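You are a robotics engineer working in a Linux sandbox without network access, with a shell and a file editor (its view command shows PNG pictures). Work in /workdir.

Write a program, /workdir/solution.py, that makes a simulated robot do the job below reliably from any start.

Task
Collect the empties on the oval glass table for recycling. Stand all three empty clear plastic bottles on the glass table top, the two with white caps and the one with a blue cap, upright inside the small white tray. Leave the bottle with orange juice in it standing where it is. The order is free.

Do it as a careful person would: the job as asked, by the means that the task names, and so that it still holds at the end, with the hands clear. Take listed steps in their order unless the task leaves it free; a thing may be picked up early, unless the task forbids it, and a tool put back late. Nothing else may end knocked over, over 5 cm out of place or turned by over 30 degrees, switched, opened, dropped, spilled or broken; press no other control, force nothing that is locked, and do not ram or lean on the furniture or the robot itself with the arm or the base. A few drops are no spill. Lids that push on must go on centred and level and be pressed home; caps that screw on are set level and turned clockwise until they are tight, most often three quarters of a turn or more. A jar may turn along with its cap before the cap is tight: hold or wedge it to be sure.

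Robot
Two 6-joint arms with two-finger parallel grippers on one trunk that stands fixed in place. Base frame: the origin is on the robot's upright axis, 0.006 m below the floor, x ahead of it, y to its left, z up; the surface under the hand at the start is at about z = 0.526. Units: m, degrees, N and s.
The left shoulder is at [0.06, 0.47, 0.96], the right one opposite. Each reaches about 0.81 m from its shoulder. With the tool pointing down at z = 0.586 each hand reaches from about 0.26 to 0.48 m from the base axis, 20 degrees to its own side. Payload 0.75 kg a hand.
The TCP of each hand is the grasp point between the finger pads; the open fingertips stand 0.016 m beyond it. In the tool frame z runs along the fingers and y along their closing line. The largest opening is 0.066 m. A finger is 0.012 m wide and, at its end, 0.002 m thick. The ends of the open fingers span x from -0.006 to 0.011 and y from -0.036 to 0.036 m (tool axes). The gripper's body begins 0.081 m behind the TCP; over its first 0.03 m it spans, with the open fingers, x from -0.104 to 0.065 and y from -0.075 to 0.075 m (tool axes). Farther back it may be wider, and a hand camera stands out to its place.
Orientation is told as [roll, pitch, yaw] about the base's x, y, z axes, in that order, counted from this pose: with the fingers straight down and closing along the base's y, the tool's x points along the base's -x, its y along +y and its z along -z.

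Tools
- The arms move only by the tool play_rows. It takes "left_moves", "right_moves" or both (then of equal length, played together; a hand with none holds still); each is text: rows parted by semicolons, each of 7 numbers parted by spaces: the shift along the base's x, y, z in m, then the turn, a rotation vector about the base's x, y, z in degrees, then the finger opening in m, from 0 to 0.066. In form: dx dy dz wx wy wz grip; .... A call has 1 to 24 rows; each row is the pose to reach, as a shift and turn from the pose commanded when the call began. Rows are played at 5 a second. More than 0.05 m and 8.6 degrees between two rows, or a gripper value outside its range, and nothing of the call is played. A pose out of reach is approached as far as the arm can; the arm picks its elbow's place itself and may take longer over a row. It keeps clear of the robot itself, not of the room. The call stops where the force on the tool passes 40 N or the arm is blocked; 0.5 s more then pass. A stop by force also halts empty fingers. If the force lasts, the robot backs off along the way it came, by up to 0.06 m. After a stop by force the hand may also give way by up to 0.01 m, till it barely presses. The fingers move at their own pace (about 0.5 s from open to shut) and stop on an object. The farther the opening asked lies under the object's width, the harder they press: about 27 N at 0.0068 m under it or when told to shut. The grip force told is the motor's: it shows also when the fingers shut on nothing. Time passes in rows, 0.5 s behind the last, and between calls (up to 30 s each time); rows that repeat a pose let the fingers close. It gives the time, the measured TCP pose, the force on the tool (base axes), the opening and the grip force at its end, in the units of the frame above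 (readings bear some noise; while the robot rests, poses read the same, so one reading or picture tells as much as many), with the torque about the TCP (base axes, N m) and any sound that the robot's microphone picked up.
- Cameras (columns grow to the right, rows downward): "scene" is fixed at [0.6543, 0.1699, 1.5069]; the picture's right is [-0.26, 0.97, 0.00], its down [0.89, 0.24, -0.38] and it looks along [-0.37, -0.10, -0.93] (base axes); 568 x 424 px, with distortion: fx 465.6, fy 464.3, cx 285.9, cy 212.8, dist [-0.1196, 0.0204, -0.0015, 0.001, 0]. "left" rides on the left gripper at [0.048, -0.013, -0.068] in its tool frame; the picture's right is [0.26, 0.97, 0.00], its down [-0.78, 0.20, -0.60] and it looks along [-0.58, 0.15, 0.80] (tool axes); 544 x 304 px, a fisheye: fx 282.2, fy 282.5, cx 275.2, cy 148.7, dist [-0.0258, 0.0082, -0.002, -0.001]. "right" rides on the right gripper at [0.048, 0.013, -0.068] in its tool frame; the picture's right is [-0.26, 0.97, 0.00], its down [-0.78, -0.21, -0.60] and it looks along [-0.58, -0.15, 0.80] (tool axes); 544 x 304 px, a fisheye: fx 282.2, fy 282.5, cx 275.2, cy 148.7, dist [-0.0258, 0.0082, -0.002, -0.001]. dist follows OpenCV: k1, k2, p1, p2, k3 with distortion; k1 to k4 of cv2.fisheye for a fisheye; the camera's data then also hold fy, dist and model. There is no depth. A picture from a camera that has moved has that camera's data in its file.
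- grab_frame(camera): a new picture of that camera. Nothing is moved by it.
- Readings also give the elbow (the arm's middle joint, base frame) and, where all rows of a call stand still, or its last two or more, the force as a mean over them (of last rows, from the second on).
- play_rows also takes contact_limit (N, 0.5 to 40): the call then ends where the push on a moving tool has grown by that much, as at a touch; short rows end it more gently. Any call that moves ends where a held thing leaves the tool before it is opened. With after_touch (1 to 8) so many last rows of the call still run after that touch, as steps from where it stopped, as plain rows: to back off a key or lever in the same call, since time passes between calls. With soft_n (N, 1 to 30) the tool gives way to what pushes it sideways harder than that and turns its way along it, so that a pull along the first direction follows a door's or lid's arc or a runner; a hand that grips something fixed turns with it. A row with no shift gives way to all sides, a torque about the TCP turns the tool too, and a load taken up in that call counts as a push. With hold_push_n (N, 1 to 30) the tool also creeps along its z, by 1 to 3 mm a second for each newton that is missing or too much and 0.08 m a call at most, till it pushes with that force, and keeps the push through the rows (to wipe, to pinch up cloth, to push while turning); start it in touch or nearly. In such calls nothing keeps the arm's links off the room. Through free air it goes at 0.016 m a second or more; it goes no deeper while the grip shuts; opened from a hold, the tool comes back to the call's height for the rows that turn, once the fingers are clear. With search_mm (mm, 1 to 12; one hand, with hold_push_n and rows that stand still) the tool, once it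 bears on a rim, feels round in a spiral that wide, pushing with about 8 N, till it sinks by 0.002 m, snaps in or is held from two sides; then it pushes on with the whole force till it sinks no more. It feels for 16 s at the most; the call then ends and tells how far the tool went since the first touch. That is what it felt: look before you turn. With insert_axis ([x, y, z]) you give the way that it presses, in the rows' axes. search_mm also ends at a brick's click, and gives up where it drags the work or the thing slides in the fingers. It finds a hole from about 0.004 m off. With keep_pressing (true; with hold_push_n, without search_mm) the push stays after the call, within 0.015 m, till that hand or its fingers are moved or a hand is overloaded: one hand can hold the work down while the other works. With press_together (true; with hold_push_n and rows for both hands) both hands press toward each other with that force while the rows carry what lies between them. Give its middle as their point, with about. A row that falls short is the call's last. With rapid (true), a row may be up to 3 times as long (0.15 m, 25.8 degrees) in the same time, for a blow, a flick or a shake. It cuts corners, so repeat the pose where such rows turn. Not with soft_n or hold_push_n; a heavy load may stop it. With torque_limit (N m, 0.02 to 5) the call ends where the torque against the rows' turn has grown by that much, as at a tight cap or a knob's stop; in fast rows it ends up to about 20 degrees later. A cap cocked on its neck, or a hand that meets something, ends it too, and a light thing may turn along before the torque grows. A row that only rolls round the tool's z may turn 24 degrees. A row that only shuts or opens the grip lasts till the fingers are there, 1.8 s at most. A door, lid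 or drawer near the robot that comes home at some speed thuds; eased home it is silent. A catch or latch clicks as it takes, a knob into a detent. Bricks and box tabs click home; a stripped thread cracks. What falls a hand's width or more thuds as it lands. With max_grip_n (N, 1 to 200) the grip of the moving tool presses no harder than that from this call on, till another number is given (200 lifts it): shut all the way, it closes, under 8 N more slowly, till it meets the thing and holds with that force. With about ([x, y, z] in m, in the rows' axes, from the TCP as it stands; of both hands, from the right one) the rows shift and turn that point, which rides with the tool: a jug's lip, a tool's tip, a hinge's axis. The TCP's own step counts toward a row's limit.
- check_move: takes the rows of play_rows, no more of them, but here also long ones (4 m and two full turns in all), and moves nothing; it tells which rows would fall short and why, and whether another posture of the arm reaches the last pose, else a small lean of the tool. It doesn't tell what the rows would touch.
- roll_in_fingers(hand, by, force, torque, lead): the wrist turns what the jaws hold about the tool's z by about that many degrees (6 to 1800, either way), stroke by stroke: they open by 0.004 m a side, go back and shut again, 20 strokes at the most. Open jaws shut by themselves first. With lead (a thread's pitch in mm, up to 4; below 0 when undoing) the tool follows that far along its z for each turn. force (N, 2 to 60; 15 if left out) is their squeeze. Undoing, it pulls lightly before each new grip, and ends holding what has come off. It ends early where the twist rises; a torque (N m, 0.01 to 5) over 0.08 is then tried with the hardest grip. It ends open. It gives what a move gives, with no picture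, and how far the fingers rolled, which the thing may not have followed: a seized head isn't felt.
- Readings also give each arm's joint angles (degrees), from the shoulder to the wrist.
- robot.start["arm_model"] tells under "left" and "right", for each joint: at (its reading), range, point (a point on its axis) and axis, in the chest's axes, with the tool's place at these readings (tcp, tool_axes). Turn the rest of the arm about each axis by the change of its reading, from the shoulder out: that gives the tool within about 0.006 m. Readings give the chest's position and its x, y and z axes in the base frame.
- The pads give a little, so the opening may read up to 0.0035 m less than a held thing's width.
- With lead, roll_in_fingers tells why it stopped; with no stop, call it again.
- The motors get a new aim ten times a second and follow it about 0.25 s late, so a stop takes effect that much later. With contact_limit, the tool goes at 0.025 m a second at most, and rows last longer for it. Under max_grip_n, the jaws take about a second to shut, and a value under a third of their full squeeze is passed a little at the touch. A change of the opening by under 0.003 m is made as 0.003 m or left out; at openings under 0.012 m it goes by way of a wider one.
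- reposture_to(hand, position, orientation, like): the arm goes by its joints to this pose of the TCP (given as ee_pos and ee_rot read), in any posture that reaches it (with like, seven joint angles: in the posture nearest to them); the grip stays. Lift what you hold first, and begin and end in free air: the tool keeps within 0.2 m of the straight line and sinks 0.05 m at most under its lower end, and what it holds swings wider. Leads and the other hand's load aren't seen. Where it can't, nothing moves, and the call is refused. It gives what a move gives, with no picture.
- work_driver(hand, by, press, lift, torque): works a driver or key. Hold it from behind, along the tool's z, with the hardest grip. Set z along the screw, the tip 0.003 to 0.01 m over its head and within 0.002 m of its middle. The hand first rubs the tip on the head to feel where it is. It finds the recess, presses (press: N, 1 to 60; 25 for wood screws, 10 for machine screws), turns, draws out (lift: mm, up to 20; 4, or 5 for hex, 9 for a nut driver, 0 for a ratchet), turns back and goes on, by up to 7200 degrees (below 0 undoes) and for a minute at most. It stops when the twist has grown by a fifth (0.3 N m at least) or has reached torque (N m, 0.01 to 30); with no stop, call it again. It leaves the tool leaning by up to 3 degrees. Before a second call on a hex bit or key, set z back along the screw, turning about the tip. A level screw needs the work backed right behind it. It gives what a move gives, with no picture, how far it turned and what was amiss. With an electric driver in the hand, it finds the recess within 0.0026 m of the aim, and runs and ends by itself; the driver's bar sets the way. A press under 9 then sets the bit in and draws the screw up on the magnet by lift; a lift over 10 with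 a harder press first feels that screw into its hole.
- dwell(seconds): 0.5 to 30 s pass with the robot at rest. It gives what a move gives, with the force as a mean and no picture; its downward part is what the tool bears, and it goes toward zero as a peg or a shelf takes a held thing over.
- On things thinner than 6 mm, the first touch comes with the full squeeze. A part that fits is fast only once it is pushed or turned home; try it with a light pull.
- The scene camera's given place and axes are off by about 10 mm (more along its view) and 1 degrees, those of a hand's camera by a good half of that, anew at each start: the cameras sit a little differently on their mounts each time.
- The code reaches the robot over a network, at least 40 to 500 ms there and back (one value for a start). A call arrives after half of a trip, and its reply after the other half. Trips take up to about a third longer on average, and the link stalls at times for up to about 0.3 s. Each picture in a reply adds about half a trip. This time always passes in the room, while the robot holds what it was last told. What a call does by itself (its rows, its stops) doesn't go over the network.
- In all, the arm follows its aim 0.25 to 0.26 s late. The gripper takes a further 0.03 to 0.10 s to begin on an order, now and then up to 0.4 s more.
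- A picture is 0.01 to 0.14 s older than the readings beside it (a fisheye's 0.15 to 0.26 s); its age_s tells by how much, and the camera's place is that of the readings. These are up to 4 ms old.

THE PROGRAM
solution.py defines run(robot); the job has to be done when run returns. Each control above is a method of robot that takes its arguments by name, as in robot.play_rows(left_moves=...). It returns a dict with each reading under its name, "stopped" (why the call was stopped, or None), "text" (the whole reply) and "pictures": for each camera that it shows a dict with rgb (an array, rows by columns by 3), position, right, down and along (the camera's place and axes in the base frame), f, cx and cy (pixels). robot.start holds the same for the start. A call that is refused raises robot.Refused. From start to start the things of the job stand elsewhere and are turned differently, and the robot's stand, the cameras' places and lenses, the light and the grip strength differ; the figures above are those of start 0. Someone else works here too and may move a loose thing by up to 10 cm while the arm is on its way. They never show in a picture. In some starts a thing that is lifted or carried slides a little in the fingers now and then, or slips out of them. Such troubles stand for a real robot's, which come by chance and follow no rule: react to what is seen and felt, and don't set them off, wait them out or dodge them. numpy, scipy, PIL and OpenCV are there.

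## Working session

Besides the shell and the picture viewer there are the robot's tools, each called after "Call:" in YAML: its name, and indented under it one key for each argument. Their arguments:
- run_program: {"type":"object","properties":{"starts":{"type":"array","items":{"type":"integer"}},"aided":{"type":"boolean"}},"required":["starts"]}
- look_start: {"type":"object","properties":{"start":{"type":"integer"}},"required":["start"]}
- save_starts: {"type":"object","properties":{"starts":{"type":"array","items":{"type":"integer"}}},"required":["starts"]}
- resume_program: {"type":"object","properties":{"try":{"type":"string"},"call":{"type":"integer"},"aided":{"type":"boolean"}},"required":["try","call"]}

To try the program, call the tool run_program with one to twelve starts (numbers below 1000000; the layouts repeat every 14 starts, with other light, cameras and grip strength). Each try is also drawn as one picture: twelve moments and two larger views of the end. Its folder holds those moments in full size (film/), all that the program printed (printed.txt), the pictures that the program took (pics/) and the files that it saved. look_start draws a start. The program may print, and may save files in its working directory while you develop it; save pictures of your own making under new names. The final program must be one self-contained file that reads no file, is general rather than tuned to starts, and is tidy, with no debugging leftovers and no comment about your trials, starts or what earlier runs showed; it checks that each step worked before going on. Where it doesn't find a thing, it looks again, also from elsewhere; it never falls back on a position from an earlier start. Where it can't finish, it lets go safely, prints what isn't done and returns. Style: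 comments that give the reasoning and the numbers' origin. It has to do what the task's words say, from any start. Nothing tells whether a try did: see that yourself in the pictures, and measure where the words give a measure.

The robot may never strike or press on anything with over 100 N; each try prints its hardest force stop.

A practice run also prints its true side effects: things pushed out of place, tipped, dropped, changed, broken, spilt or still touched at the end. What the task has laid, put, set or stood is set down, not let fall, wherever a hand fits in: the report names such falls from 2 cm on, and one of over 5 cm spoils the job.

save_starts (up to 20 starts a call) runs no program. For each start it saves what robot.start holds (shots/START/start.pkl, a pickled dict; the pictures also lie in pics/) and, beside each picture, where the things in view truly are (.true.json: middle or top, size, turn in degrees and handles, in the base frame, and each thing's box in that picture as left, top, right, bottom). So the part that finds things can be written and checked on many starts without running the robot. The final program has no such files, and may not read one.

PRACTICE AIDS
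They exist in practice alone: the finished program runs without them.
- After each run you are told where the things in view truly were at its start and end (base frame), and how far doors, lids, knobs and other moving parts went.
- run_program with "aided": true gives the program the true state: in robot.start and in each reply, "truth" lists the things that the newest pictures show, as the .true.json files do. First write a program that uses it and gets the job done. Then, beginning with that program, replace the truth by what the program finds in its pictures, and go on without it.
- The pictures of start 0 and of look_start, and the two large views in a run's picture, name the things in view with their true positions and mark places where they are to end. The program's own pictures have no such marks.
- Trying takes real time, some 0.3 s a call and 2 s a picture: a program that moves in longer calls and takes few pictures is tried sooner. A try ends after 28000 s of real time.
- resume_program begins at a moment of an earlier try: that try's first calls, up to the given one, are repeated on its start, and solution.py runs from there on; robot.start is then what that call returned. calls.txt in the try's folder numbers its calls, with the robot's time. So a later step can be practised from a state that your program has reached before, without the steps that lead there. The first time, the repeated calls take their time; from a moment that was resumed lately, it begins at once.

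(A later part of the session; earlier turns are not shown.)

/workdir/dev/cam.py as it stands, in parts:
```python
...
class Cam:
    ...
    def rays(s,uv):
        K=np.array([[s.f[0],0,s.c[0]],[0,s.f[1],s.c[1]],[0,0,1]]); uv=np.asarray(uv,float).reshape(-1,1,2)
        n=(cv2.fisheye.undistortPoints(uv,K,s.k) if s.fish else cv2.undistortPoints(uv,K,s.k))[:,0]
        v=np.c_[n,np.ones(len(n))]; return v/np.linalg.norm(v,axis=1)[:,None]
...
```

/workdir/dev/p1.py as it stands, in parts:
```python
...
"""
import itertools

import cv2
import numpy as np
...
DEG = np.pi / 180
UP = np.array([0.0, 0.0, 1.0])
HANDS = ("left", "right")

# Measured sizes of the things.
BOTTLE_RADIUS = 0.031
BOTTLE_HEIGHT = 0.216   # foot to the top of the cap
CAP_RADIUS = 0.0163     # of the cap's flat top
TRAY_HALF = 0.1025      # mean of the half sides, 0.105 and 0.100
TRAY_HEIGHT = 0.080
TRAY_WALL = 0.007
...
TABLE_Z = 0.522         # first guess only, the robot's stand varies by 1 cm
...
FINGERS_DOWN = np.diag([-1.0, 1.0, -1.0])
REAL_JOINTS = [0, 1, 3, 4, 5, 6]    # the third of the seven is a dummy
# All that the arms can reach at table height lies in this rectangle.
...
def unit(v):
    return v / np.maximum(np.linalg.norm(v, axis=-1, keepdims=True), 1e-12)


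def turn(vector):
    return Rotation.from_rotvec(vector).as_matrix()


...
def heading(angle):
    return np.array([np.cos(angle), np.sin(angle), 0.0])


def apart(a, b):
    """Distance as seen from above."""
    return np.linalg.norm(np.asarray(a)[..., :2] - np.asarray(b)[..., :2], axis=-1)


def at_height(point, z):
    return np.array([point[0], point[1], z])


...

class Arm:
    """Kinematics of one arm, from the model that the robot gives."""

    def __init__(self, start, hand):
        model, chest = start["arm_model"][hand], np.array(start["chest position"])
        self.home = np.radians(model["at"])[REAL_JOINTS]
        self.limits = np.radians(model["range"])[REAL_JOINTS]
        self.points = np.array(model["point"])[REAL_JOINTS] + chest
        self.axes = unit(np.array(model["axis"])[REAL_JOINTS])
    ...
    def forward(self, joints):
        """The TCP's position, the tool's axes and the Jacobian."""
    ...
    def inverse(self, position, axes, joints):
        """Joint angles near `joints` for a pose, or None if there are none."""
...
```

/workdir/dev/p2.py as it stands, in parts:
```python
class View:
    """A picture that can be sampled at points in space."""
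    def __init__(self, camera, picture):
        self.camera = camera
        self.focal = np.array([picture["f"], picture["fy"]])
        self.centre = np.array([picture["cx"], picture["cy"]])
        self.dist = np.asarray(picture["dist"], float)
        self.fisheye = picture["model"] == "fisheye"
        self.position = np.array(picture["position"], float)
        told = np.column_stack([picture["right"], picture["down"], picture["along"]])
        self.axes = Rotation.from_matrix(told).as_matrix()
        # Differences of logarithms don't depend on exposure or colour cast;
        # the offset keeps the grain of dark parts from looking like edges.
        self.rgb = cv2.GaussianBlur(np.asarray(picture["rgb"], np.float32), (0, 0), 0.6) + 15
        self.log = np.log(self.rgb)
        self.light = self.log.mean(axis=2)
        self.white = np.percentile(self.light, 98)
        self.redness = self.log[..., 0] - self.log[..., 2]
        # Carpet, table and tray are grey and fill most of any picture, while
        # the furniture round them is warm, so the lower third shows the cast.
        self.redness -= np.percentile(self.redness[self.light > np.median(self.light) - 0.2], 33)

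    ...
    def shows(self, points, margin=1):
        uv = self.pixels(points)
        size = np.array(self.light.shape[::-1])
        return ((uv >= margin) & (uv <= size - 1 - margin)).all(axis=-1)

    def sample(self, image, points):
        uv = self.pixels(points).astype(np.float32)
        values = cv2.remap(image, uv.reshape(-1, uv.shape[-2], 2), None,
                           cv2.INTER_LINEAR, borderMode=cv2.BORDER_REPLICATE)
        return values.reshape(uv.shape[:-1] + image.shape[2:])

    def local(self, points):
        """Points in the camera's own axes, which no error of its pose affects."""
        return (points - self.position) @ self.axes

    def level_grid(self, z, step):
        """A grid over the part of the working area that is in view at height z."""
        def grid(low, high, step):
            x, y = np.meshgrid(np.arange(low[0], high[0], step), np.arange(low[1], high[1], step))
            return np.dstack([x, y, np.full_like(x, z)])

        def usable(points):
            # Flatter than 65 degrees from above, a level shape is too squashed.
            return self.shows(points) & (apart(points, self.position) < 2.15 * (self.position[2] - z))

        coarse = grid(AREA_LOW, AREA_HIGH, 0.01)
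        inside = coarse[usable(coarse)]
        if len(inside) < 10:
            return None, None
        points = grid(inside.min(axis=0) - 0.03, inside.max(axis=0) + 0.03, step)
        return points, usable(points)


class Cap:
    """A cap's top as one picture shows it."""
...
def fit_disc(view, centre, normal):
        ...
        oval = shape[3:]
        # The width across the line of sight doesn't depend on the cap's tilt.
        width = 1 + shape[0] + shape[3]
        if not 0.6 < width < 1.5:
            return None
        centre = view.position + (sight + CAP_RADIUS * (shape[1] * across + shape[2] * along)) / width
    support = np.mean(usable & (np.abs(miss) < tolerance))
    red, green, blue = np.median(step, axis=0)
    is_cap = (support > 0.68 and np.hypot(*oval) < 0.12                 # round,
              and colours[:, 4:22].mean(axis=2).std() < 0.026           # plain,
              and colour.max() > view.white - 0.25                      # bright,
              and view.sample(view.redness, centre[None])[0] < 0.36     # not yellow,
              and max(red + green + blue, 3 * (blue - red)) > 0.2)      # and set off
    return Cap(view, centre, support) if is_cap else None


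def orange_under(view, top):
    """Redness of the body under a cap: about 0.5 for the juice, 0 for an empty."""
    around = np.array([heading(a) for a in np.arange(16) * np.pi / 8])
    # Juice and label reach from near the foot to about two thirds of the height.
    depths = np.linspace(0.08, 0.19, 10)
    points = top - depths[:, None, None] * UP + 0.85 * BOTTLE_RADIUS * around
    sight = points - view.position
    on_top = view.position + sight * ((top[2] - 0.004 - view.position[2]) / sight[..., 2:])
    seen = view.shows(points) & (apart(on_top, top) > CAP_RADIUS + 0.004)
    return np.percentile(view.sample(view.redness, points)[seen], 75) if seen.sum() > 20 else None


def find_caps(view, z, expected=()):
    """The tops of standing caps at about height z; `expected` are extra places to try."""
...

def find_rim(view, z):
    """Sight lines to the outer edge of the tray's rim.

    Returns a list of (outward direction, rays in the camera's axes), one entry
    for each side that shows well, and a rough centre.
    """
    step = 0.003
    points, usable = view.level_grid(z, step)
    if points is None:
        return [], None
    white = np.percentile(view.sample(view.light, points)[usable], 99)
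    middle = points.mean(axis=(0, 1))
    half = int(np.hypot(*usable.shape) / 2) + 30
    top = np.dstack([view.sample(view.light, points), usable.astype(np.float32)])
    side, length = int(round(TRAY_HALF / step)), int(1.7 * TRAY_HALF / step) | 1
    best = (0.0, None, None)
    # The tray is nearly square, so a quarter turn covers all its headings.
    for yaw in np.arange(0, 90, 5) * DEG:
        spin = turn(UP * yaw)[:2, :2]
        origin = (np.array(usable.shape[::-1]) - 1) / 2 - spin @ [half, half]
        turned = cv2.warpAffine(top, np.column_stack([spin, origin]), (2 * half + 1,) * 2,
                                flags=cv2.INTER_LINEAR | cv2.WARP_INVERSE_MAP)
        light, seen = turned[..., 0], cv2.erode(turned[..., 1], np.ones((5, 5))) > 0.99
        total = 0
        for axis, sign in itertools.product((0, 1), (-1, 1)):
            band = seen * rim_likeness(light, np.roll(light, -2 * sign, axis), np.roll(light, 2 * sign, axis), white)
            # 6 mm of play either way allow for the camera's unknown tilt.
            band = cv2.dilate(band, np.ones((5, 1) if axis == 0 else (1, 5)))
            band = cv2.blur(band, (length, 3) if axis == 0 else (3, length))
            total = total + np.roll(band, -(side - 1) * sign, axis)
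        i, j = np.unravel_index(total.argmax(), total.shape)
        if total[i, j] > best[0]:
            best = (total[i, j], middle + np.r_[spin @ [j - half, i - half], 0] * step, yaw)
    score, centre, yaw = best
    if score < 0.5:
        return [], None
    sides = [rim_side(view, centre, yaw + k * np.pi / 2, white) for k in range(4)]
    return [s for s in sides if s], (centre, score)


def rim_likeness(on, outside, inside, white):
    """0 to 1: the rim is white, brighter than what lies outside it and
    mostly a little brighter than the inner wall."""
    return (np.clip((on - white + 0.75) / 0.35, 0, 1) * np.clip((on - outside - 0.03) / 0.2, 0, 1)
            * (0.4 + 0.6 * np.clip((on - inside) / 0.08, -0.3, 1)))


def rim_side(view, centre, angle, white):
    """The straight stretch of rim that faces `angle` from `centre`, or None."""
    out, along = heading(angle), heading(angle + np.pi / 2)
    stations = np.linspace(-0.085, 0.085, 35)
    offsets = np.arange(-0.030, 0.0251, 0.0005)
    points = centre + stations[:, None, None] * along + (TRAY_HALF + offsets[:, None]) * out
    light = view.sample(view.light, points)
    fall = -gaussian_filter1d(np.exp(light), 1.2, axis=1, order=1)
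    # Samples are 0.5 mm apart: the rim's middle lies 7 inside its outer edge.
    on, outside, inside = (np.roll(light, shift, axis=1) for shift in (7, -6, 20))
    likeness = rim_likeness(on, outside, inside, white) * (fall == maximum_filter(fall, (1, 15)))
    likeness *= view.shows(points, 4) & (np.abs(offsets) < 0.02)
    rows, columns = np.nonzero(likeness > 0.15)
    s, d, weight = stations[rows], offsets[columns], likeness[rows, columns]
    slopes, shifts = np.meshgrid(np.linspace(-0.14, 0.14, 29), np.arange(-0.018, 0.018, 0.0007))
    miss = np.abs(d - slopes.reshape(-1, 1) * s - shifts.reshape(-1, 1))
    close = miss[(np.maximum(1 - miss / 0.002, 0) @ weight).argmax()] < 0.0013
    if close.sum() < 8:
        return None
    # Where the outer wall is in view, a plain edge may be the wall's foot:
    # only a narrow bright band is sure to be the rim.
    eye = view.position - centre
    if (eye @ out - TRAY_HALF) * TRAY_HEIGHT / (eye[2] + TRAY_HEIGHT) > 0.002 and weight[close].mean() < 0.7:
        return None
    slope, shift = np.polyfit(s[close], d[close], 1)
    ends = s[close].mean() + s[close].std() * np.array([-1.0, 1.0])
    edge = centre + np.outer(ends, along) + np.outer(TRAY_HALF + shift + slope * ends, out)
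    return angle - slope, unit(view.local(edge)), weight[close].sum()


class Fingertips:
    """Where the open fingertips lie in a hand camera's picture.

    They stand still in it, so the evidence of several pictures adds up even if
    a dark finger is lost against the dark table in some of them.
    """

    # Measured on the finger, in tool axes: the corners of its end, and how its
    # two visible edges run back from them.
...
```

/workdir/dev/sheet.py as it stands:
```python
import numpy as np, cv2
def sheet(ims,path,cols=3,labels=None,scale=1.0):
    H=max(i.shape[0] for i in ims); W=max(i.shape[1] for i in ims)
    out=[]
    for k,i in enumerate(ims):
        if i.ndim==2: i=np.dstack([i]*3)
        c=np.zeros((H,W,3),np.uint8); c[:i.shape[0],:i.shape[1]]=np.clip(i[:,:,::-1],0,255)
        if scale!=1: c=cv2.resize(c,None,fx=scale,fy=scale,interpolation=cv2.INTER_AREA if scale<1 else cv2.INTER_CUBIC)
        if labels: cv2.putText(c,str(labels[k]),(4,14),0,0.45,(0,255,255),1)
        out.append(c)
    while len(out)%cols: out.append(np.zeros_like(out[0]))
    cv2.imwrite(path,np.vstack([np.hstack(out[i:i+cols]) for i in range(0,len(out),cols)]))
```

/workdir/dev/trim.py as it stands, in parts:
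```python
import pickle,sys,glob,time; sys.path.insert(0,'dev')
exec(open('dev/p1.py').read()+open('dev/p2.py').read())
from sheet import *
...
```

View /workdir/my/a.png

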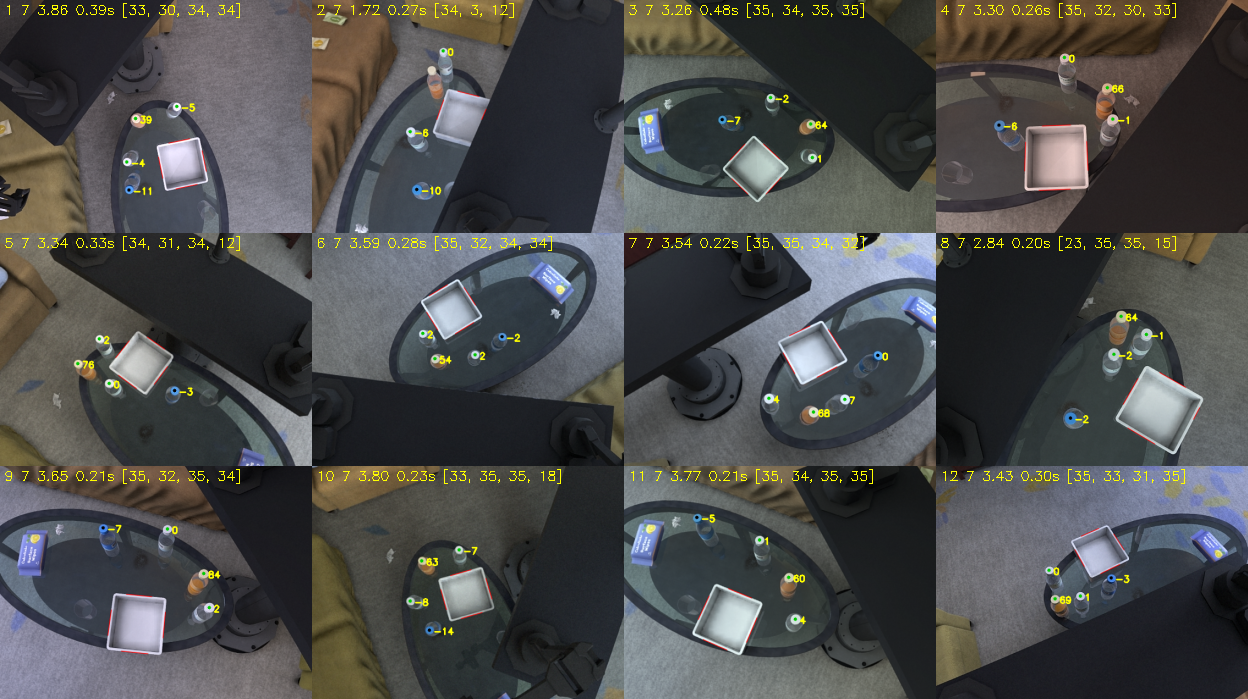

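View /workdir/my/b.png

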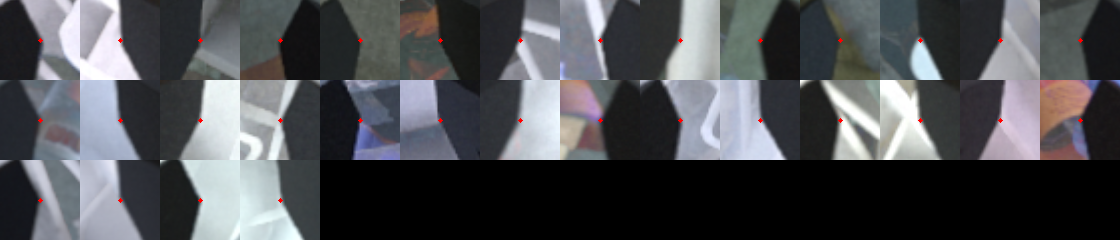

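```bash
cd /workdir && python3 - <<'E'
s=open('dev/p2.py').read()
a=s.index("    is_cap = (support"); b=s.index('def orange_under')
s=s[:a]+'''    # A side that is as bright as the top draws the outline out towards the camera.
    side = 0.25 * abs(sight @ along / (sight @ normal))
    drawn_out = np.clip(-oval[0] - 0.03, 0, min(side, 0.15))
    is_cap = (support > 0.68 and np.hypot(oval[0] + drawn_out, oval[1]) < 0.1   # round,
              and colours[:, 4:22].mean(axis=2).std() < 0.026           # plain,
              and colour.max() > view.white - 0.25                      # bright,
              and view.sample(view.redness, centre[None])[0] < 0.36     # not yellow,
              and max(red + green + blue, 3 * (blue - red)) > 0.2)      # and set off
    return Cap(view, centre - 2 * drawn_out * CAP_RADIUS * along, support) if is_cap else None


'''+s[b:]
a=s.index('class Fingertips')
s=s[:a]+'''def find_fingertip(view, side):
    """Sight line to the end of an open finger, or None if it is lost in the dark.

    The view must be placed in tool axes; `side` is the sign of the finger's y.
    """
    mirror = np.array([1, side, 1])
    tip = FINGERTIP * mirror
    # Measured on the finger: where its visible edges begin, their way and length.
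    edges = [(FINGERTIP, [-0.34, 0.09, -1.0], 0.024), (FINGERTIP, [1.0, 0.0, 0.0], 0.0085),
             ([0.0084, 0.035, 0.016], [0.21, 0.42, -1.0], 0.024)]
    inside = np.array([0.0035, 0.034, 0.008]) * mirror
    # Try shifts across the line of sight, up to five times the mount's usual error.
    sight = unit(tip - view.position)
    across, steps = unit(np.cross(sight, UP)), np.linspace(-0.016, 0.016, 81)
    shifts = (steps[:, None, None] * across + steps[:, None] * np.cross(sight, across)).reshape(-1, 1, 3)
    score = 0
    for corner, way, length in edges:
        points = (corner + np.outer(np.linspace(0.0015, length, 10), way)) * mirror
        out = unit(np.cross(way * mirror, points[0] - view.position))
        out *= 0.0005 * np.sign(out @ (points[0] - inside))
        contrast = view.sample(view.light, points + shifts + out) - view.sample(view.light, points + shifts - out)
        score += np.tanh(np.maximum(contrast, -0.05) / 0.5).mean(axis=1) / len(edges)
    return unit(view.local(tip + shifts[score.argmax(), 0])) if score.max() > 0.45 else None
'''
open('dev/p2.py','w').write(s)
s=open('dev/p1.py').read()
s=s.replace("REAL_JOINTS =","FINGERTIP = np.array([-0.0014, 0.033, 0.016])   # an open finger's far corner, tool axes\nREAL_JOINTS =")
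open('dev/p1.py','w').write(s)
E
python3 dev/trim.py over
```

```text
(no output)
```

View /workdir/my/a.png

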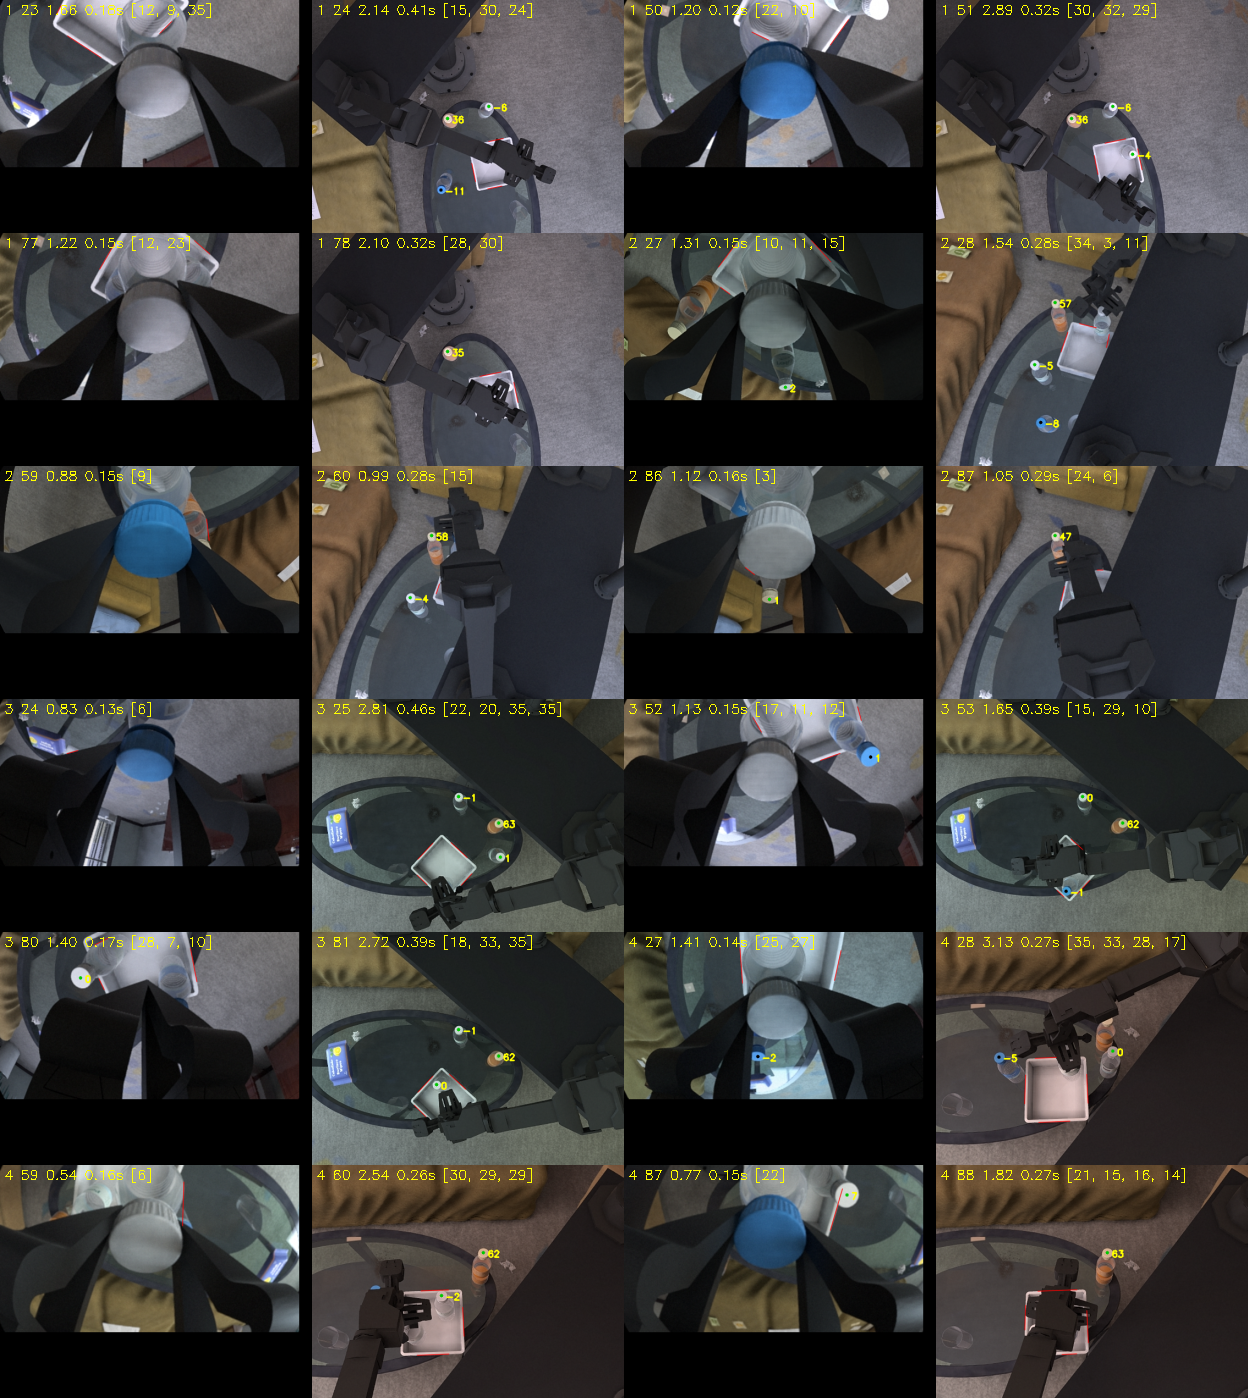

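```bash
cd /workdir && python3 - <<'E'
s=open('dev/p2.py').read()
a=s.index("    is_cap = (support"); b=s.index('def orange_under')
s=s[:a]+'''    circular = support > 0.68 and np.hypot(oval[0] + drawn_out, oval[1]) < 0.1
    plain = colours[:, 4:22].mean(axis=2).std() < 0.026
    bright = colour.max() > view.white - 0.25 and max(red + green + blue, 3 * (blue - red)) > 0.2
    yellow = view.sample(view.redness, centre[None])[0] > 0.36
    # Close up, the cap is in the hand's shadow, but nothing else is as large and round.
    shaded = np.linalg.norm(sight) < 0.16
    if circular and not yellow and (shaded or (plain and bright)):
        return Cap(view, centre - 2 * drawn_out * CAP_RADIUS * along, support)
    return None


'''+s[b:]
a=s.index("def find_rim"); b=s.index('    step = 0.003')
s=s[:a]+'''def find_tray(view, z):
    """Rough centre and heading of the likeliest square rim at height z, or None."""
'''+s[b:]
s=s.replace('''        return [], None
    white = np.percentile(view.sample(view.light, points)[usable], 99)
''','''        return None
''')
s=s.replace('''band = seen * rim_likeness(light, np.roll(light, -2 * sign, axis), np.roll(light, 2 * sign, axis), white)
''','''outside, inside = np.roll(light, -2 * sign, axis), np.roll(light, 2 * sign, axis)
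            band = seen * rim_likeness(light, outside, inside, view.white)
''')
a=s.index("    score, centre, yaw = best"); b=s.index('def rim_likeness')
s=s[:a]+'''    return best[1:] if best[0] > 1.0 else None


'''+s[b:]
s=s.replace('def rim_side(view, centre, angle, white):','''def rim_sides(view, centre, yaw):
    """The sides of the rim that show within 18 mm of where they are looked for."""
    return list(filter(None, (rim_side(view, centre, yaw + k * np.pi / 2) for k in range(4))))


def rim_side(view, centre, angle):''').replace("inside, white) * (fall","inside, view.white) * (fall")
s=s.replace("return angle - slope, unit(view.local(edge)), weight[close].sum()","return Side(angle - slope, unit(view.local(edge)), weight[close].sum())")
s=s.replace("def find_tray(",'''# A side of the tray's rim: the way it faces, two sight lines (camera axes) to
# its outer edge, and how much of it showed, 35 at best.
Side = namedtuple("Side", "facing rays weight")


def find_tray(''')
open('dev/p2.py','w').write(s)
s=open('dev/p1.py').read()
s=s.replace("import itertools\n","import itertools\nfrom collections import namedtuple\n")
s=s.replace("class Arm:",'''def read_pose(reply, hand):
    angles = Rotation.from_euler("xyz", reply[hand + "_ee_rot"], degrees=True)
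    return np.array(reply[hand + "_ee_pos"]), angles.as_matrix() @ FINGERS_DOWN


class Arm:''')
open('dev/p1.py','w').write(s)
E
cat > dev/p3.py <<'E'


class Bottle:
    """A standing bottle. Its place is held in the World, under this object."""

    def __init__(self, blue):
        self.blue = blue
        self.oranges = []
        self.seen = 0       # number of the last picture that showed it

    @property
    def kind(self):
        if self.blue:
            return "blue"
        if not self.oranges:
            return "unknown"
        return "juice" if np.median(self.oranges) > 0.22 else "white"


class World:
    """Kalman filter over the places of the things and the errors of the robot.

    The tool lies up to 6 degrees from where it is read, which would put the
    foot of a carried bottle 2 cm off and set it down askew. The tray's rim is a
    level rectangle of known size and the caps are of one height, so pictures of
    them reveal such errors, here taken as offsets of the joints.
    """

    def __init__(self, start):
        self.arms = {hand: Arm(start, hand) for hand in HANDS}
        self.state, self.covariance, self.blocks = np.zeros(0), np.zeros((0, 0)), {}
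        self.bottles, self.pictures = [], 0
        self.rim_seen = np.zeros(2)     # last picture that showed either pair of sides
        self.reset("table", [TABLE_Z], [0.008])
        # Spreads from the data sheet; a camera's are shifts and turns in its own axes.
        self.reset("scene", 0, [0.008, 0.008, 0.016] + [0.9 * DEG] * 3)
        self.reset("shake", 0, [0] * 6)
        self.mounts, self.tip_sightings = {}, {}
        for hand in HANDS:
            self.reset(hand, 0, [0.004, 0.004, 0.008] + [0.5 * DEG] * 3)
            self.reset((hand, "joints"), 0, np.array([1.2, 0.5, 0.5, 3.0, 1.5, 4.0]) * DEG)
            self.reset((hand, "base"), 0, [0.004] * 3)
            (tcp, axes), view = read_pose(start, hand), View(hand, start["pictures"][hand])
            self.mounts[hand] = (view.position - tcp) @ axes, axes.T @ view.axes

    def __getitem__(self, name):
        return self.state[self.blocks[name]]

    def reset(self, name, value, spread):
        """Add a block to the state, or forget what was known of it."""
        if name not in self.blocks:
            self.blocks[name] = slice(len(self.state), len(self.state) + len(spread))
            self.state = np.pad(self.state, (0, len(spread)))
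            self.covariance = np.pad(self.covariance, (0, len(spread)))
        block = self.blocks[name]
        self.state[block] = value
        self.covariance[block] = self.covariance[:, block] = 0
        self.covariance[block, block] = np.diag(np.square(spread))

    @property
    def table(self):
        return self["table"][0]

    def top(self, bottle):
        return at_height(self[bottle], self.table + BOTTLE_HEIGHT)

    def rim(self):
        """Centre and heading of the tray's rim, or None if it hasn't been seen."""
        if "tray" in self.blocks:
            return at_height(self["tray"], self.table + TRAY_HEIGHT), self["tray"][2]
        return None

    def in_tray(self, point):
        centre, yaw = self.rim()
        return np.abs((point - centre) @ turn(UP * yaw))[:2].max() < TRAY_HALF - TRAY_WALL

    def tool_pose(self, hand, joints):
        """Where the tool truly is when the joints read so."""
        tcp, axes, _ = self.arms[hand].forward(joints + self[hand, "joints"])
        return tcp + self[hand, "base"], axes

    def joints_for(self, hand, position, axes, near):
        """What the joints must read for the tool to be truly there, or None."""
        offsets = self[hand, "joints"]
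        joints = self.arms[hand].inverse(position - self[hand, "base"], axes, near + offsets)
        return None if joints is None else joints - offsets

    def camera_pose(self, view):
        position, axes = view.told
        if view.camera in HANDS:
            tcp, tool = self.tool_pose(view.camera, view.joints)
            position, axes = (tool @ part for part in self.mounts[view.camera])
            position = position + tcp
        error = self[view.camera] + self["shake"]
        return position + axes @ error[:3], axes @ turn(error[3:])

    def observe(self, camera, picture, joints=None, fingers_open=False):
        """Take in a picture; `joints` are rough readings of the arm that took it."""
        view = View(camera, picture)
        self.pictures += 1
        # What the offsets don't explain, and the arm's creep while the picture aged.
        self.reset("shake", 0, [0.0006] * 3 + [(0.15 if camera in HANDS else 0.02) * DEG] * 3)
        if camera in HANDS:
            offset, mount = self.mounts[camera]
            tool = view.axes @ mount.T
            view.joints = self.arms[camera].inverse(view.position - tool @ offset, tool, joints)
            if fingers_open:
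                self.observe_fingers(view)
        view.position, view.axes = self.camera_pose(view)

        expected = [top for top in map(self.top, self.bottles) if view.shows(top)]
        caps = find_caps(view, self.table + BOTTLE_HEIGHT, expected)
        tray = find_tray(view, self.table + TRAY_HEIGHT)
        sides = rim_sides(view, *tray) if tray else []
        long_sides = [side for side in sides if side.weight > 15]
        if not any(abs(np.sin(a.facing - b.facing)) > 0.7 and a.weight + b.weight > 40
                   for a, b in itertools.combinations(sides, 2)):
            # No clear corner: scraps of rim may confirm the tray, but not move it.
            sides, long_sides = rim_sides(view, *self.rim()) if self.rim() else [], []

        matches = self.match(view, caps, sides if self.rim() else [])
        if any(all(side is not seen for seen, _ in matches) for side in long_sides):
            # The last entry is what the first pair of sides lies farther out than the mean.
            self.reset("tray", [*tray[0][:2], tray[1], 0], [0.1, 0.1, 20 * DEG, 0.0025])
            matches = self.match(view, caps, sides)
        for cap in caps:
            if all(cap is not seen for seen, _ in matches):
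                matches.append((cap, Bottle(cap.blue)))
                self.reset(matches[-1][1], (view.position + view.axes @ cap.local)[:2], [0.2, 0.2])
        self.update(lambda: np.concatenate([[]] + self.misses(view, matches)))
        view.position, view.axes = self.camera_pose(view)

        for seen, thing in matches:
            if isinstance(seen, Side):
                self.rim_seen[thing % 2] = self.pictures
                continue
            thing.seen = self.pictures
            thing.oranges += [] if seen.orange is None else [seen.orange]
            # Two bottles can't overlap, so an older entry there has been moved.
            self.bottles = [thing] + [b for b in self.bottles if apart(self[b], self[thing]) > 0.05]
        return view

    def observe_fingers(self, view):
        """The open fingertips show how the camera sits on the hand."""
        view.position, view.axes = position, axes = self.mounts[view.camera]
        for side in (-1, 1):
            # Sightings share most of their error, so more than two would mislead.
            count = self.tip_sightings.get((view.camera, side), 0)
            ray = find_fingertip(view, side) if count < 2 else None

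            def miss():
                error = self[view.camera]
                local = ((FINGERTIP * [1, side, 1] - position) @ axes - error[:3]) @ turn(error[3:])
                return (unit(local) - ray)[:2] * view.focal / 2.0

            if ray is not None and self.surprise(*self.linearise(miss)) < chi2.ppf(GATE, 2):
                self.update(miss)
                self.tip_sightings[view.camera, side] = count + 1

    def misses(self, view, pairs):
        """For each (sighting, thing): how far they differ, in standard deviations."""
        position, axes = self.camera_pose(view)
        misses = []
        for seen, thing in pairs:
            if isinstance(seen, Side):
                (centre, yaw), rays = self.rim(), seen.rays @ axes.T
                distance = (centre[2] - position[2]) / rays[:, 2]
                out = (position + rays * distance[:, None] - centre) @ heading(yaw + thing * np.pi / 2)
                spread = (0.0005 + 0.5 * distance / view.focal[0]) * np.sqrt(35 / seen.weight)
                misses.append((out - TRAY_HALF - self["tray"][3] * (-1) ** thing) / spread)
            else:
                local, distance = (self.top(thing) - position) @ axes, np.linalg.norm(seen.local)
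                spread = 0.0005 + 0.5 * distance / view.focal[0]
                misses.append(np.r_[(unit(local) - unit(seen.local))[:2] * distance / spread,
                                    np.log(np.linalg.norm(local) / distance) * CAP_RADIUS / (0.6 * spread)])
        return misses

    def match(self, view, caps, sides):
        """The largest set of (sighting, known thing) that one camera pose explains."""
        pairs = [(cap, bottle) for cap in caps for bottle in self.bottles if cap.blue == bottle.blue
                 and apart(view.position + view.axes @ cap.local, self[bottle]) < 0.12]
        pairs += [(side, int(round((side.facing - self["tray"][2]) / (np.pi / 2))) % 4) for side in sides]
        if not pairs:
            return []
        owner = np.concatenate([[i] * len(miss) for i, miss in enumerate(self.misses(view, pairs))])
        miss, jacobian = self.linearise(lambda: np.concatenate(self.misses(view, pairs)))

        def grow(seed):
            chosen, total, options = [], 0.0, [seed]
            while options:
                rows = [np.isin(owner, chosen + [i]) for i in options]
                new, i = min((self.surprise(miss[r], jacobian[r]), i) for r, i in zip(rows, options))
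                if new - total > chi2.ppf(GATE, np.sum(owner == i)):
                    break
                chosen, total = chosen + [i], new
                options = [i for i, (seen, thing) in enumerate(pairs)
                           if all(seen is not pairs[j][0] and thing != pairs[j][1] for j in chosen)]
            return len(chosen), -total, chosen

        return [pairs[i] for i in max(map(grow, range(len(pairs))))[2]]

    def linearise(self, miss):
        state, columns, value = self.state, [], miss()
        for step in 1e-6 * np.eye(len(state)):
            self.state = state + step
            columns.append((miss() - value) / 1e-6)
        self.state = state
        return value, np.transpose(columns)

    def surprise(self, miss, jacobian):
        return miss @ np.linalg.solve(jacobian @ self.covariance @ jacobian.T + np.eye(len(miss)), miss)

    def update(self, miss):
        """Iterated Kalman update, which drives the function `miss` towards zero."""
        before = self.state
        for _ in range(2):
            value, jacobian = self.linearise(miss)
            linked = self.covariance @ jacobian.T
            gain = linked @ np.linalg.inv(jacobian @ linked + np.eye(len(value)))
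            self.state = before - gain @ (value + jacobian @ (before - self.state))
        keep = np.eye(len(before)) - gain @ jacobian
        self.covariance = keep @ self.covariance @ keep.T + gain @ gain.T
E
python3 - <<'E'
s=open('/workdir/dev/p2.py').read()
s=s.replace('''        self.position = np.array(picture["position"], float)
        told = np.column_stack([picture["right"], picture["down"], picture["along"]])
        self.axes = Rotation.from_matrix(told).as_matrix()
''','''        axes = np.column_stack([picture["right"], picture["down"], picture["along"]])
        self.told = np.array(picture["position"], float), Rotation.from_matrix(axes).as_matrix()
        self.position, self.axes = self.told
        self.joints = None      # of the arm that bears the camera
''')
open('/workdir/dev/p2.py','w').write(s)
s=open('/workdir/dev/p1.py').read()
s=s.replace('HANDS = ("left", "right")\n','HANDS = ("left", "right")\nGATE = 0.9999   # a sighting less likely than this is of something else, or of a moved thing\n')
open('/workdir/dev/p1.py','w').write(s)
E
cat > dev/tekf.py <<'E'
import pickle,sys,glob,time; sys.path.insert(0,'dev')
exec(''.join(open(f'dev/p{i}.py').read() for i in(1,2,3)))
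from multiprocessing import Pool
cv2.setNumThreads(1); np.set_printoptions(precision=1,suppress=True,linewidth=170)
def one(s):
    L=pickle.load(open(f'runs/004_start{s}/log.pkl','rb')); st=last=L[0][3]; W=World(st); out=[]; res=[]
    q=lambda h:np.radians(last[h+'_joint angles'])[REAL_JOINTS] if h in HANDS else None
    om=W.misses
    def mm(view,pairs):
        r=om(view,pairs); W.lastm=(pairs,r); return r
    W.misses=mm
    for i,(t,h,a,r) in enumerate(L):
        if 'left_ee_pos' in r: last=r
        if 'taken' not in r or t in('held',) or (s==2 and i>40) or (s==3 and i>66): continue
        n=len(W.blocks); t0=time.time(); tc=W.covariance[W.blocks['tray'],W.blocks['tray']][0,0] if W.rim() else 0
        v=W.observe(h,r['pictures'][h],q(h),h in HANDS and last[h+'_width']>0.064)
        pairs,ms=W.lastm
        res+=[(h=='scene',isinstance(p[0],Side),t,m) for p,m in zip(pairs,ms)]
        out.append('%s%s:%d/%d%s'%(t[:2],h[0].upper(),sum(not isinstance(p[0],Side) for p in pairs),sum(isinstance(p[0],Side) for p in pairs),'+'*(len(W.blocks)-n)))
    T=r['truth']; tr=[x for x in T if x['name']=='white tray'][0]; sd=np.sqrt(np.diag(W.covariance))
    txt=' '.join(out)+'\n  table %.1f tray %s d %.1f '%((W.table-tr['foot_top_z'][0])*1e3,(W['tray'][:2]-tr['centre'][:2])*1e3,W['tray'][3]*1e3)
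    for h in HANDS:
        if sd[W.blocks[h,'joints']][3]<2*DEG: txt+=f" {h} {W[h,'joints']/DEG} sd {sd[W.blocks[h,'joints']]/DEG}"
    return str(s)+' '+txt,res
if __name__=='__main__':
    O=Pool(2).map(one,range(1,13))
    for o in O: print(o[0])
    R=sum([o[1] for o in O],[]); np.set_printoptions(precision=2)
    for sc in(0,1):
        for sd in(0,1):
            for t in sorted({r[2] for r in R}):
                M=np.array([r[3] for r in R if r[:3]==(sc,sd,t)])
                if len(M)>5: print(sc,sd,t,len(M),M.mean(0),M.std(0))
E
time python3 dev/tekf.py
```

```text
1 scS:4/4+++++ trR:1/4 hiR:2/3 neR:2/3 atR:1/3 ovR:0/3 ovS:3/3 leR:1/3+ hiR:1/3 neR:1/2 atR:1/1 ovR:0/2 ovS:3/3 leR:2/2+ hiR:1/3+ neR:1/3+ atR:1/2 ovR:0/3 ovS:1/2 leR:2/4++ fuR:3/4 enS:4/4
  table -15.5 tray [-32.2   1. ] d -2.1  right [-0.5  2.9 -0.2  2.5  1.9  0.3] sd [0.6 0.2 0.3 0.2 0.4 0.5]
2 scS:4/3+++++ trL:3/4 hiR:1/0 neR:1/2 atR:1/1 ovR:2/3+ ovS:3/3 leR:1/4+
  table 3.8 tray [ 24.1 -41.8] d -2.0  left [ 2.3 -0.1 -0.3 -0.9 -5.1  0.4] sd [0.9 0.4 0.5 0.9 0.8 1.7] right [-1.2  0.   0.3  1.9  1.9  4.7] sd [0.6 0.4 0.4 0.5 0.7 0.8]
3 scS:4/4+++++ trL:0/4 hiL:1/3 neL:1/2+ atL:1/1 ovL:0/0 ovS:3/4 leL:1/0+ hiL:3/4+ neL:1/4 atL:1/4 ovL:1/3 ovS:3/3 leL:3/3++
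  table -0.9 tray [-13.9  -8. ] d -3.5  left [-0.7  0.7 -0.8  5.1 -0.4 -0.9] sd [0.7 0.2 0.3 0.2 0.5 0.5]
4 scS:4/4+++++ trL:1/4 hiR:1/3 neR:1/2 atR:1/2 ovR:1/2+ ovS:2/4 leR:2/3++ hiL:3/3+ neL:2/1 atL:1/1 ovL:0/2 ovS:2/3 leL:2/3++ hiL:1/2 neL:1/1 atL:1/1 ovL:1/1 ovS:1/2 leL:3/4+ fuL:4/3 enS:4/4+
  table 0.7 tray [ 1.4 -6.7] d -2.5  left [ 0.1 -0.1 -0.3 -0.7 -0.4  1.2] sd [0.4 0.3 0.3 0.4 0.6 0.5] right [ 0.4 -0.2  0.1 -0.7  0.6  4.8] sd [0.4 0.3 0.4 0.5 0.6 0.7]
5 scS:4/4+++++ trR:3/4 hiR:2/2 neR:1/2 atR:1/2 ovR:2/3 ovS:3/4 leR:3/4+ hiL:1/0 neL:1/2 atL:1/2 ovL:2/3 ovS:3/4 leL:2/4+ hiR:2/3 neR:1/3 atR:1/2 ovR:2/2 ovS:2/4 leR:2/2+ fuR:4/3 enS:4/4
  table 3.8 tray [ 5.6 -4.6] d 1.0  left [ 0.3  0.3  0.3  0.1 -1.6  1.2] sd [0.4 0.3 0.4 0.5 0.6 0.8] right [ 0.8  0.4 -0.6 -2.6 -0.3 -1.4] sd [0.4 0.2 0.3 0.3 0.5 0.5]
6 scS:4/4+++++ trL:1/4 hiR:1/3 neR:2/3 atR:1/3 ovR:0/1 ovS:3/3 leR:1/3+ hiL:1/3 neL:2/3+ atL:2/2+ ovL:1/1 ovS:3/4 leL:1/3+ hiL:4/4+ neL:2/4 atL:2/2+ ovL:1/2 ovS:2/3+ leL:2/4+ fuL:3/4 enS:4/4
  table -9.2 tray [-18.3   2.6] d 2.9  left [ 0.5  1.4  0.2  0.4 -0.2  0.1] sd [0.4 0.2 0.3 0.3 0.5 0.5] right [ 0.6  1.  -0.1  1.3  1.1  1.2] sd [0.4 0.3 0.4 0.2 0.6 0.5]
7 scS:4/4+++++ trL:1/4 hiL:3/1 neL:1/0 atL:1/0 ovL:2/2 ovS:3/4 leL:2/2+ hiL:1/0 neL:1/0 atL:2/0+ ovL:0/2 ovS:3/4 leL:2/2+ hiL:2/2 neL:1/1 atL:2/1+ ovL:1/2 ovS:2/4 leL:3/2++ fuL:3/3++ enS:4/4
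  table 9.9 tray [-1.7 -4.1] d 0.9  left [-0.1 -1.7  1.3  0.9  0.7  1.7] sd [0.6 0.2 0.3 0.2 0.5 0.5]
8 scS:4/4+++++ trR:0/4 hiR:2/4+ neR:1/2+ atR:1/2+ ovR:0/2 ovS:3/3+ leR:1/2+ hiR:2/3 neR:1/3 atR:1/3 ovR:1/3 ovS:3/3 leR:2/3+ hiR:1/3 neR:1/3 atR:2/3 ovR:0/3 ovS:1/4 leR:2/4+ fuR:3/4 enS:4/4
  table -1.4 tray [-17.   -7.2] d -2.1  right [ 0.3  1.6 -0.2 -1.3  0.8  3.1] sd [0.6 0.2 0.3 0.2 0.4 0.5]
9 scS:4/4+++++ trR:0/4 hiR:4/2 neR:1/3 atR:1/2 ovR:0/2 ovS:3/4 leR:1/2+ hiR:1/4 neR:1/2 atR:1/2+ ovR:1/2 ovS:3/4 leR:2/2+ hiR:1/3 neR:1/1 atR:1/1 ovR:0/3 ovS:2/4 leR:0/4 fuR:3/4++ enS:4/4+
  table -3.6 tray [-16.2  -9. ] d 2.1  right [-1.7  1.8 -0.4  5.3  0.9 -2.5] sd [0.6 0.2 0.2 0.1 0.4 0.5]
10 scS:4/4+++++ trL:2/4 hiL:1/0 neL:1/0 atL:1/0 ovL:2/3 ovS:3/4 leL:2/4 hiL:1/2 neL:1/0 atL:1/0 ovL:2/2 ovS:1/4 leL:2/2+ hiL:2/1 neL:2/1+ atL:1/1+ ovL:0/2 ovS:3/4+ leL:2/2+ fuL:4/4 enS:4/4
  table 8.6 tray [-8.   1.6] d 2.4  left [ 1.7 -0.8  0.6 -3.9  2.2 -0.5] sd [0.7 0.2 0.3 0.3 0.5 0.5]
11 scS:4/4+++++ trR:0/4 hiR:2/3 neR:1/3 atR:1/2 ovR:0/2 ovS:3/3 leR:1/2+ hiR:1/4 neR:2/3 atR:1/3 ovR:1/2 ovS:3/4 leR:1/3+ hiR:1/2+ neR:1/0+ atR:1/0 ovR:1/2+ ovS:2/3 leR:2/4+ fuR:3/3 enS:4/4
  table -6.3 tray [-17.5  -9.8] d 2.5  right [-0.7  2.2 -0.4  1.3  0.3 -2.8] sd [0.6 0.2 0.3 0.2 0.4 0.5]
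12 scS:4/4+++++ trR:2/3 hiR:1/3 neR:1/0 atR:1/1 ovR:0/0 ovS:4/4+ leR:1/1+ hiR:2/3 neR:2/2 atR:3/3+ ovR:0/2 ovS:2/4 leR:1/3+ hiR:2/4 neR:3/3+ atR:1/4+ ovR:0/2 ovS:2/4 leR:2/3+ fuR:3/3 enS:4/4
  table -4.4 tray [-23.5   2.6] d 1.0  right [-0.5  0.3  0.7  3.3  1.6 -1. ] sd [0.6 0.3 0.3 0.2 0.5 0.5]
0 0 at 40 [-0.18 -0.02 -2.23] [0.74 1.31 3.04]
0 0 full 33 [-0.09  0.12 -0.13] [0.77 0.84 0.71]
0 0 high 55 [ 0.07  0.19 -0.5 ] [0.74 0.57 1.44]
0 0 leave 57 [-0.07 -0.22 -0.26] [0.7  1.3  1.74]
0 0 near 43 [-0.21 -0.18 -1.65] [0.81 0.95 1.65]
0 0 over 24 [ 0.23 -0.68 -1.18] [1.5  2.43 2.03]
0 0 tray 14 [ 0.49 -0.01 -1.21] [0.73 1.25 1.52]
0 1 at 57 [0.1  0.03] [0.68 0.64]
0 1 full 35 [0.85 0.86] [0.89 0.84]
0 1 high 83 [0.49 0.6 ] [0.75 0.7 ]
0 1 leave 93 [0.65 0.64] [0.83 0.78]
0 1 near 64 [0.18 0.2 ] [0.56 0.64]
0 1 over 69 [0.58 0.67] [0.71 0.7 ]
0 1 tray 47 [0.32 0.37] [0.69 0.76]
1 0 end 40 [ 0.1  -0.01 -0.62] [0.74 0.78 0.3 ]
1 0 over 83 [-0.04  0.08 -0.53] [0.55 0.53 0.28]
1 0 scene 48 [ 0.02  0.1  -0.51] [0.21 0.22 0.44]
1 1 end 40 [0.68 0.67] [0.59 0.6 ]
1 1 over 117 [0.53 0.5 ] [0.53 0.5 ]
1 1 scene 47 [0.21 0.22] [0.37 0.3 ]
real	0m52.755s
user	1m41.419s
sys	0m1.841s
```

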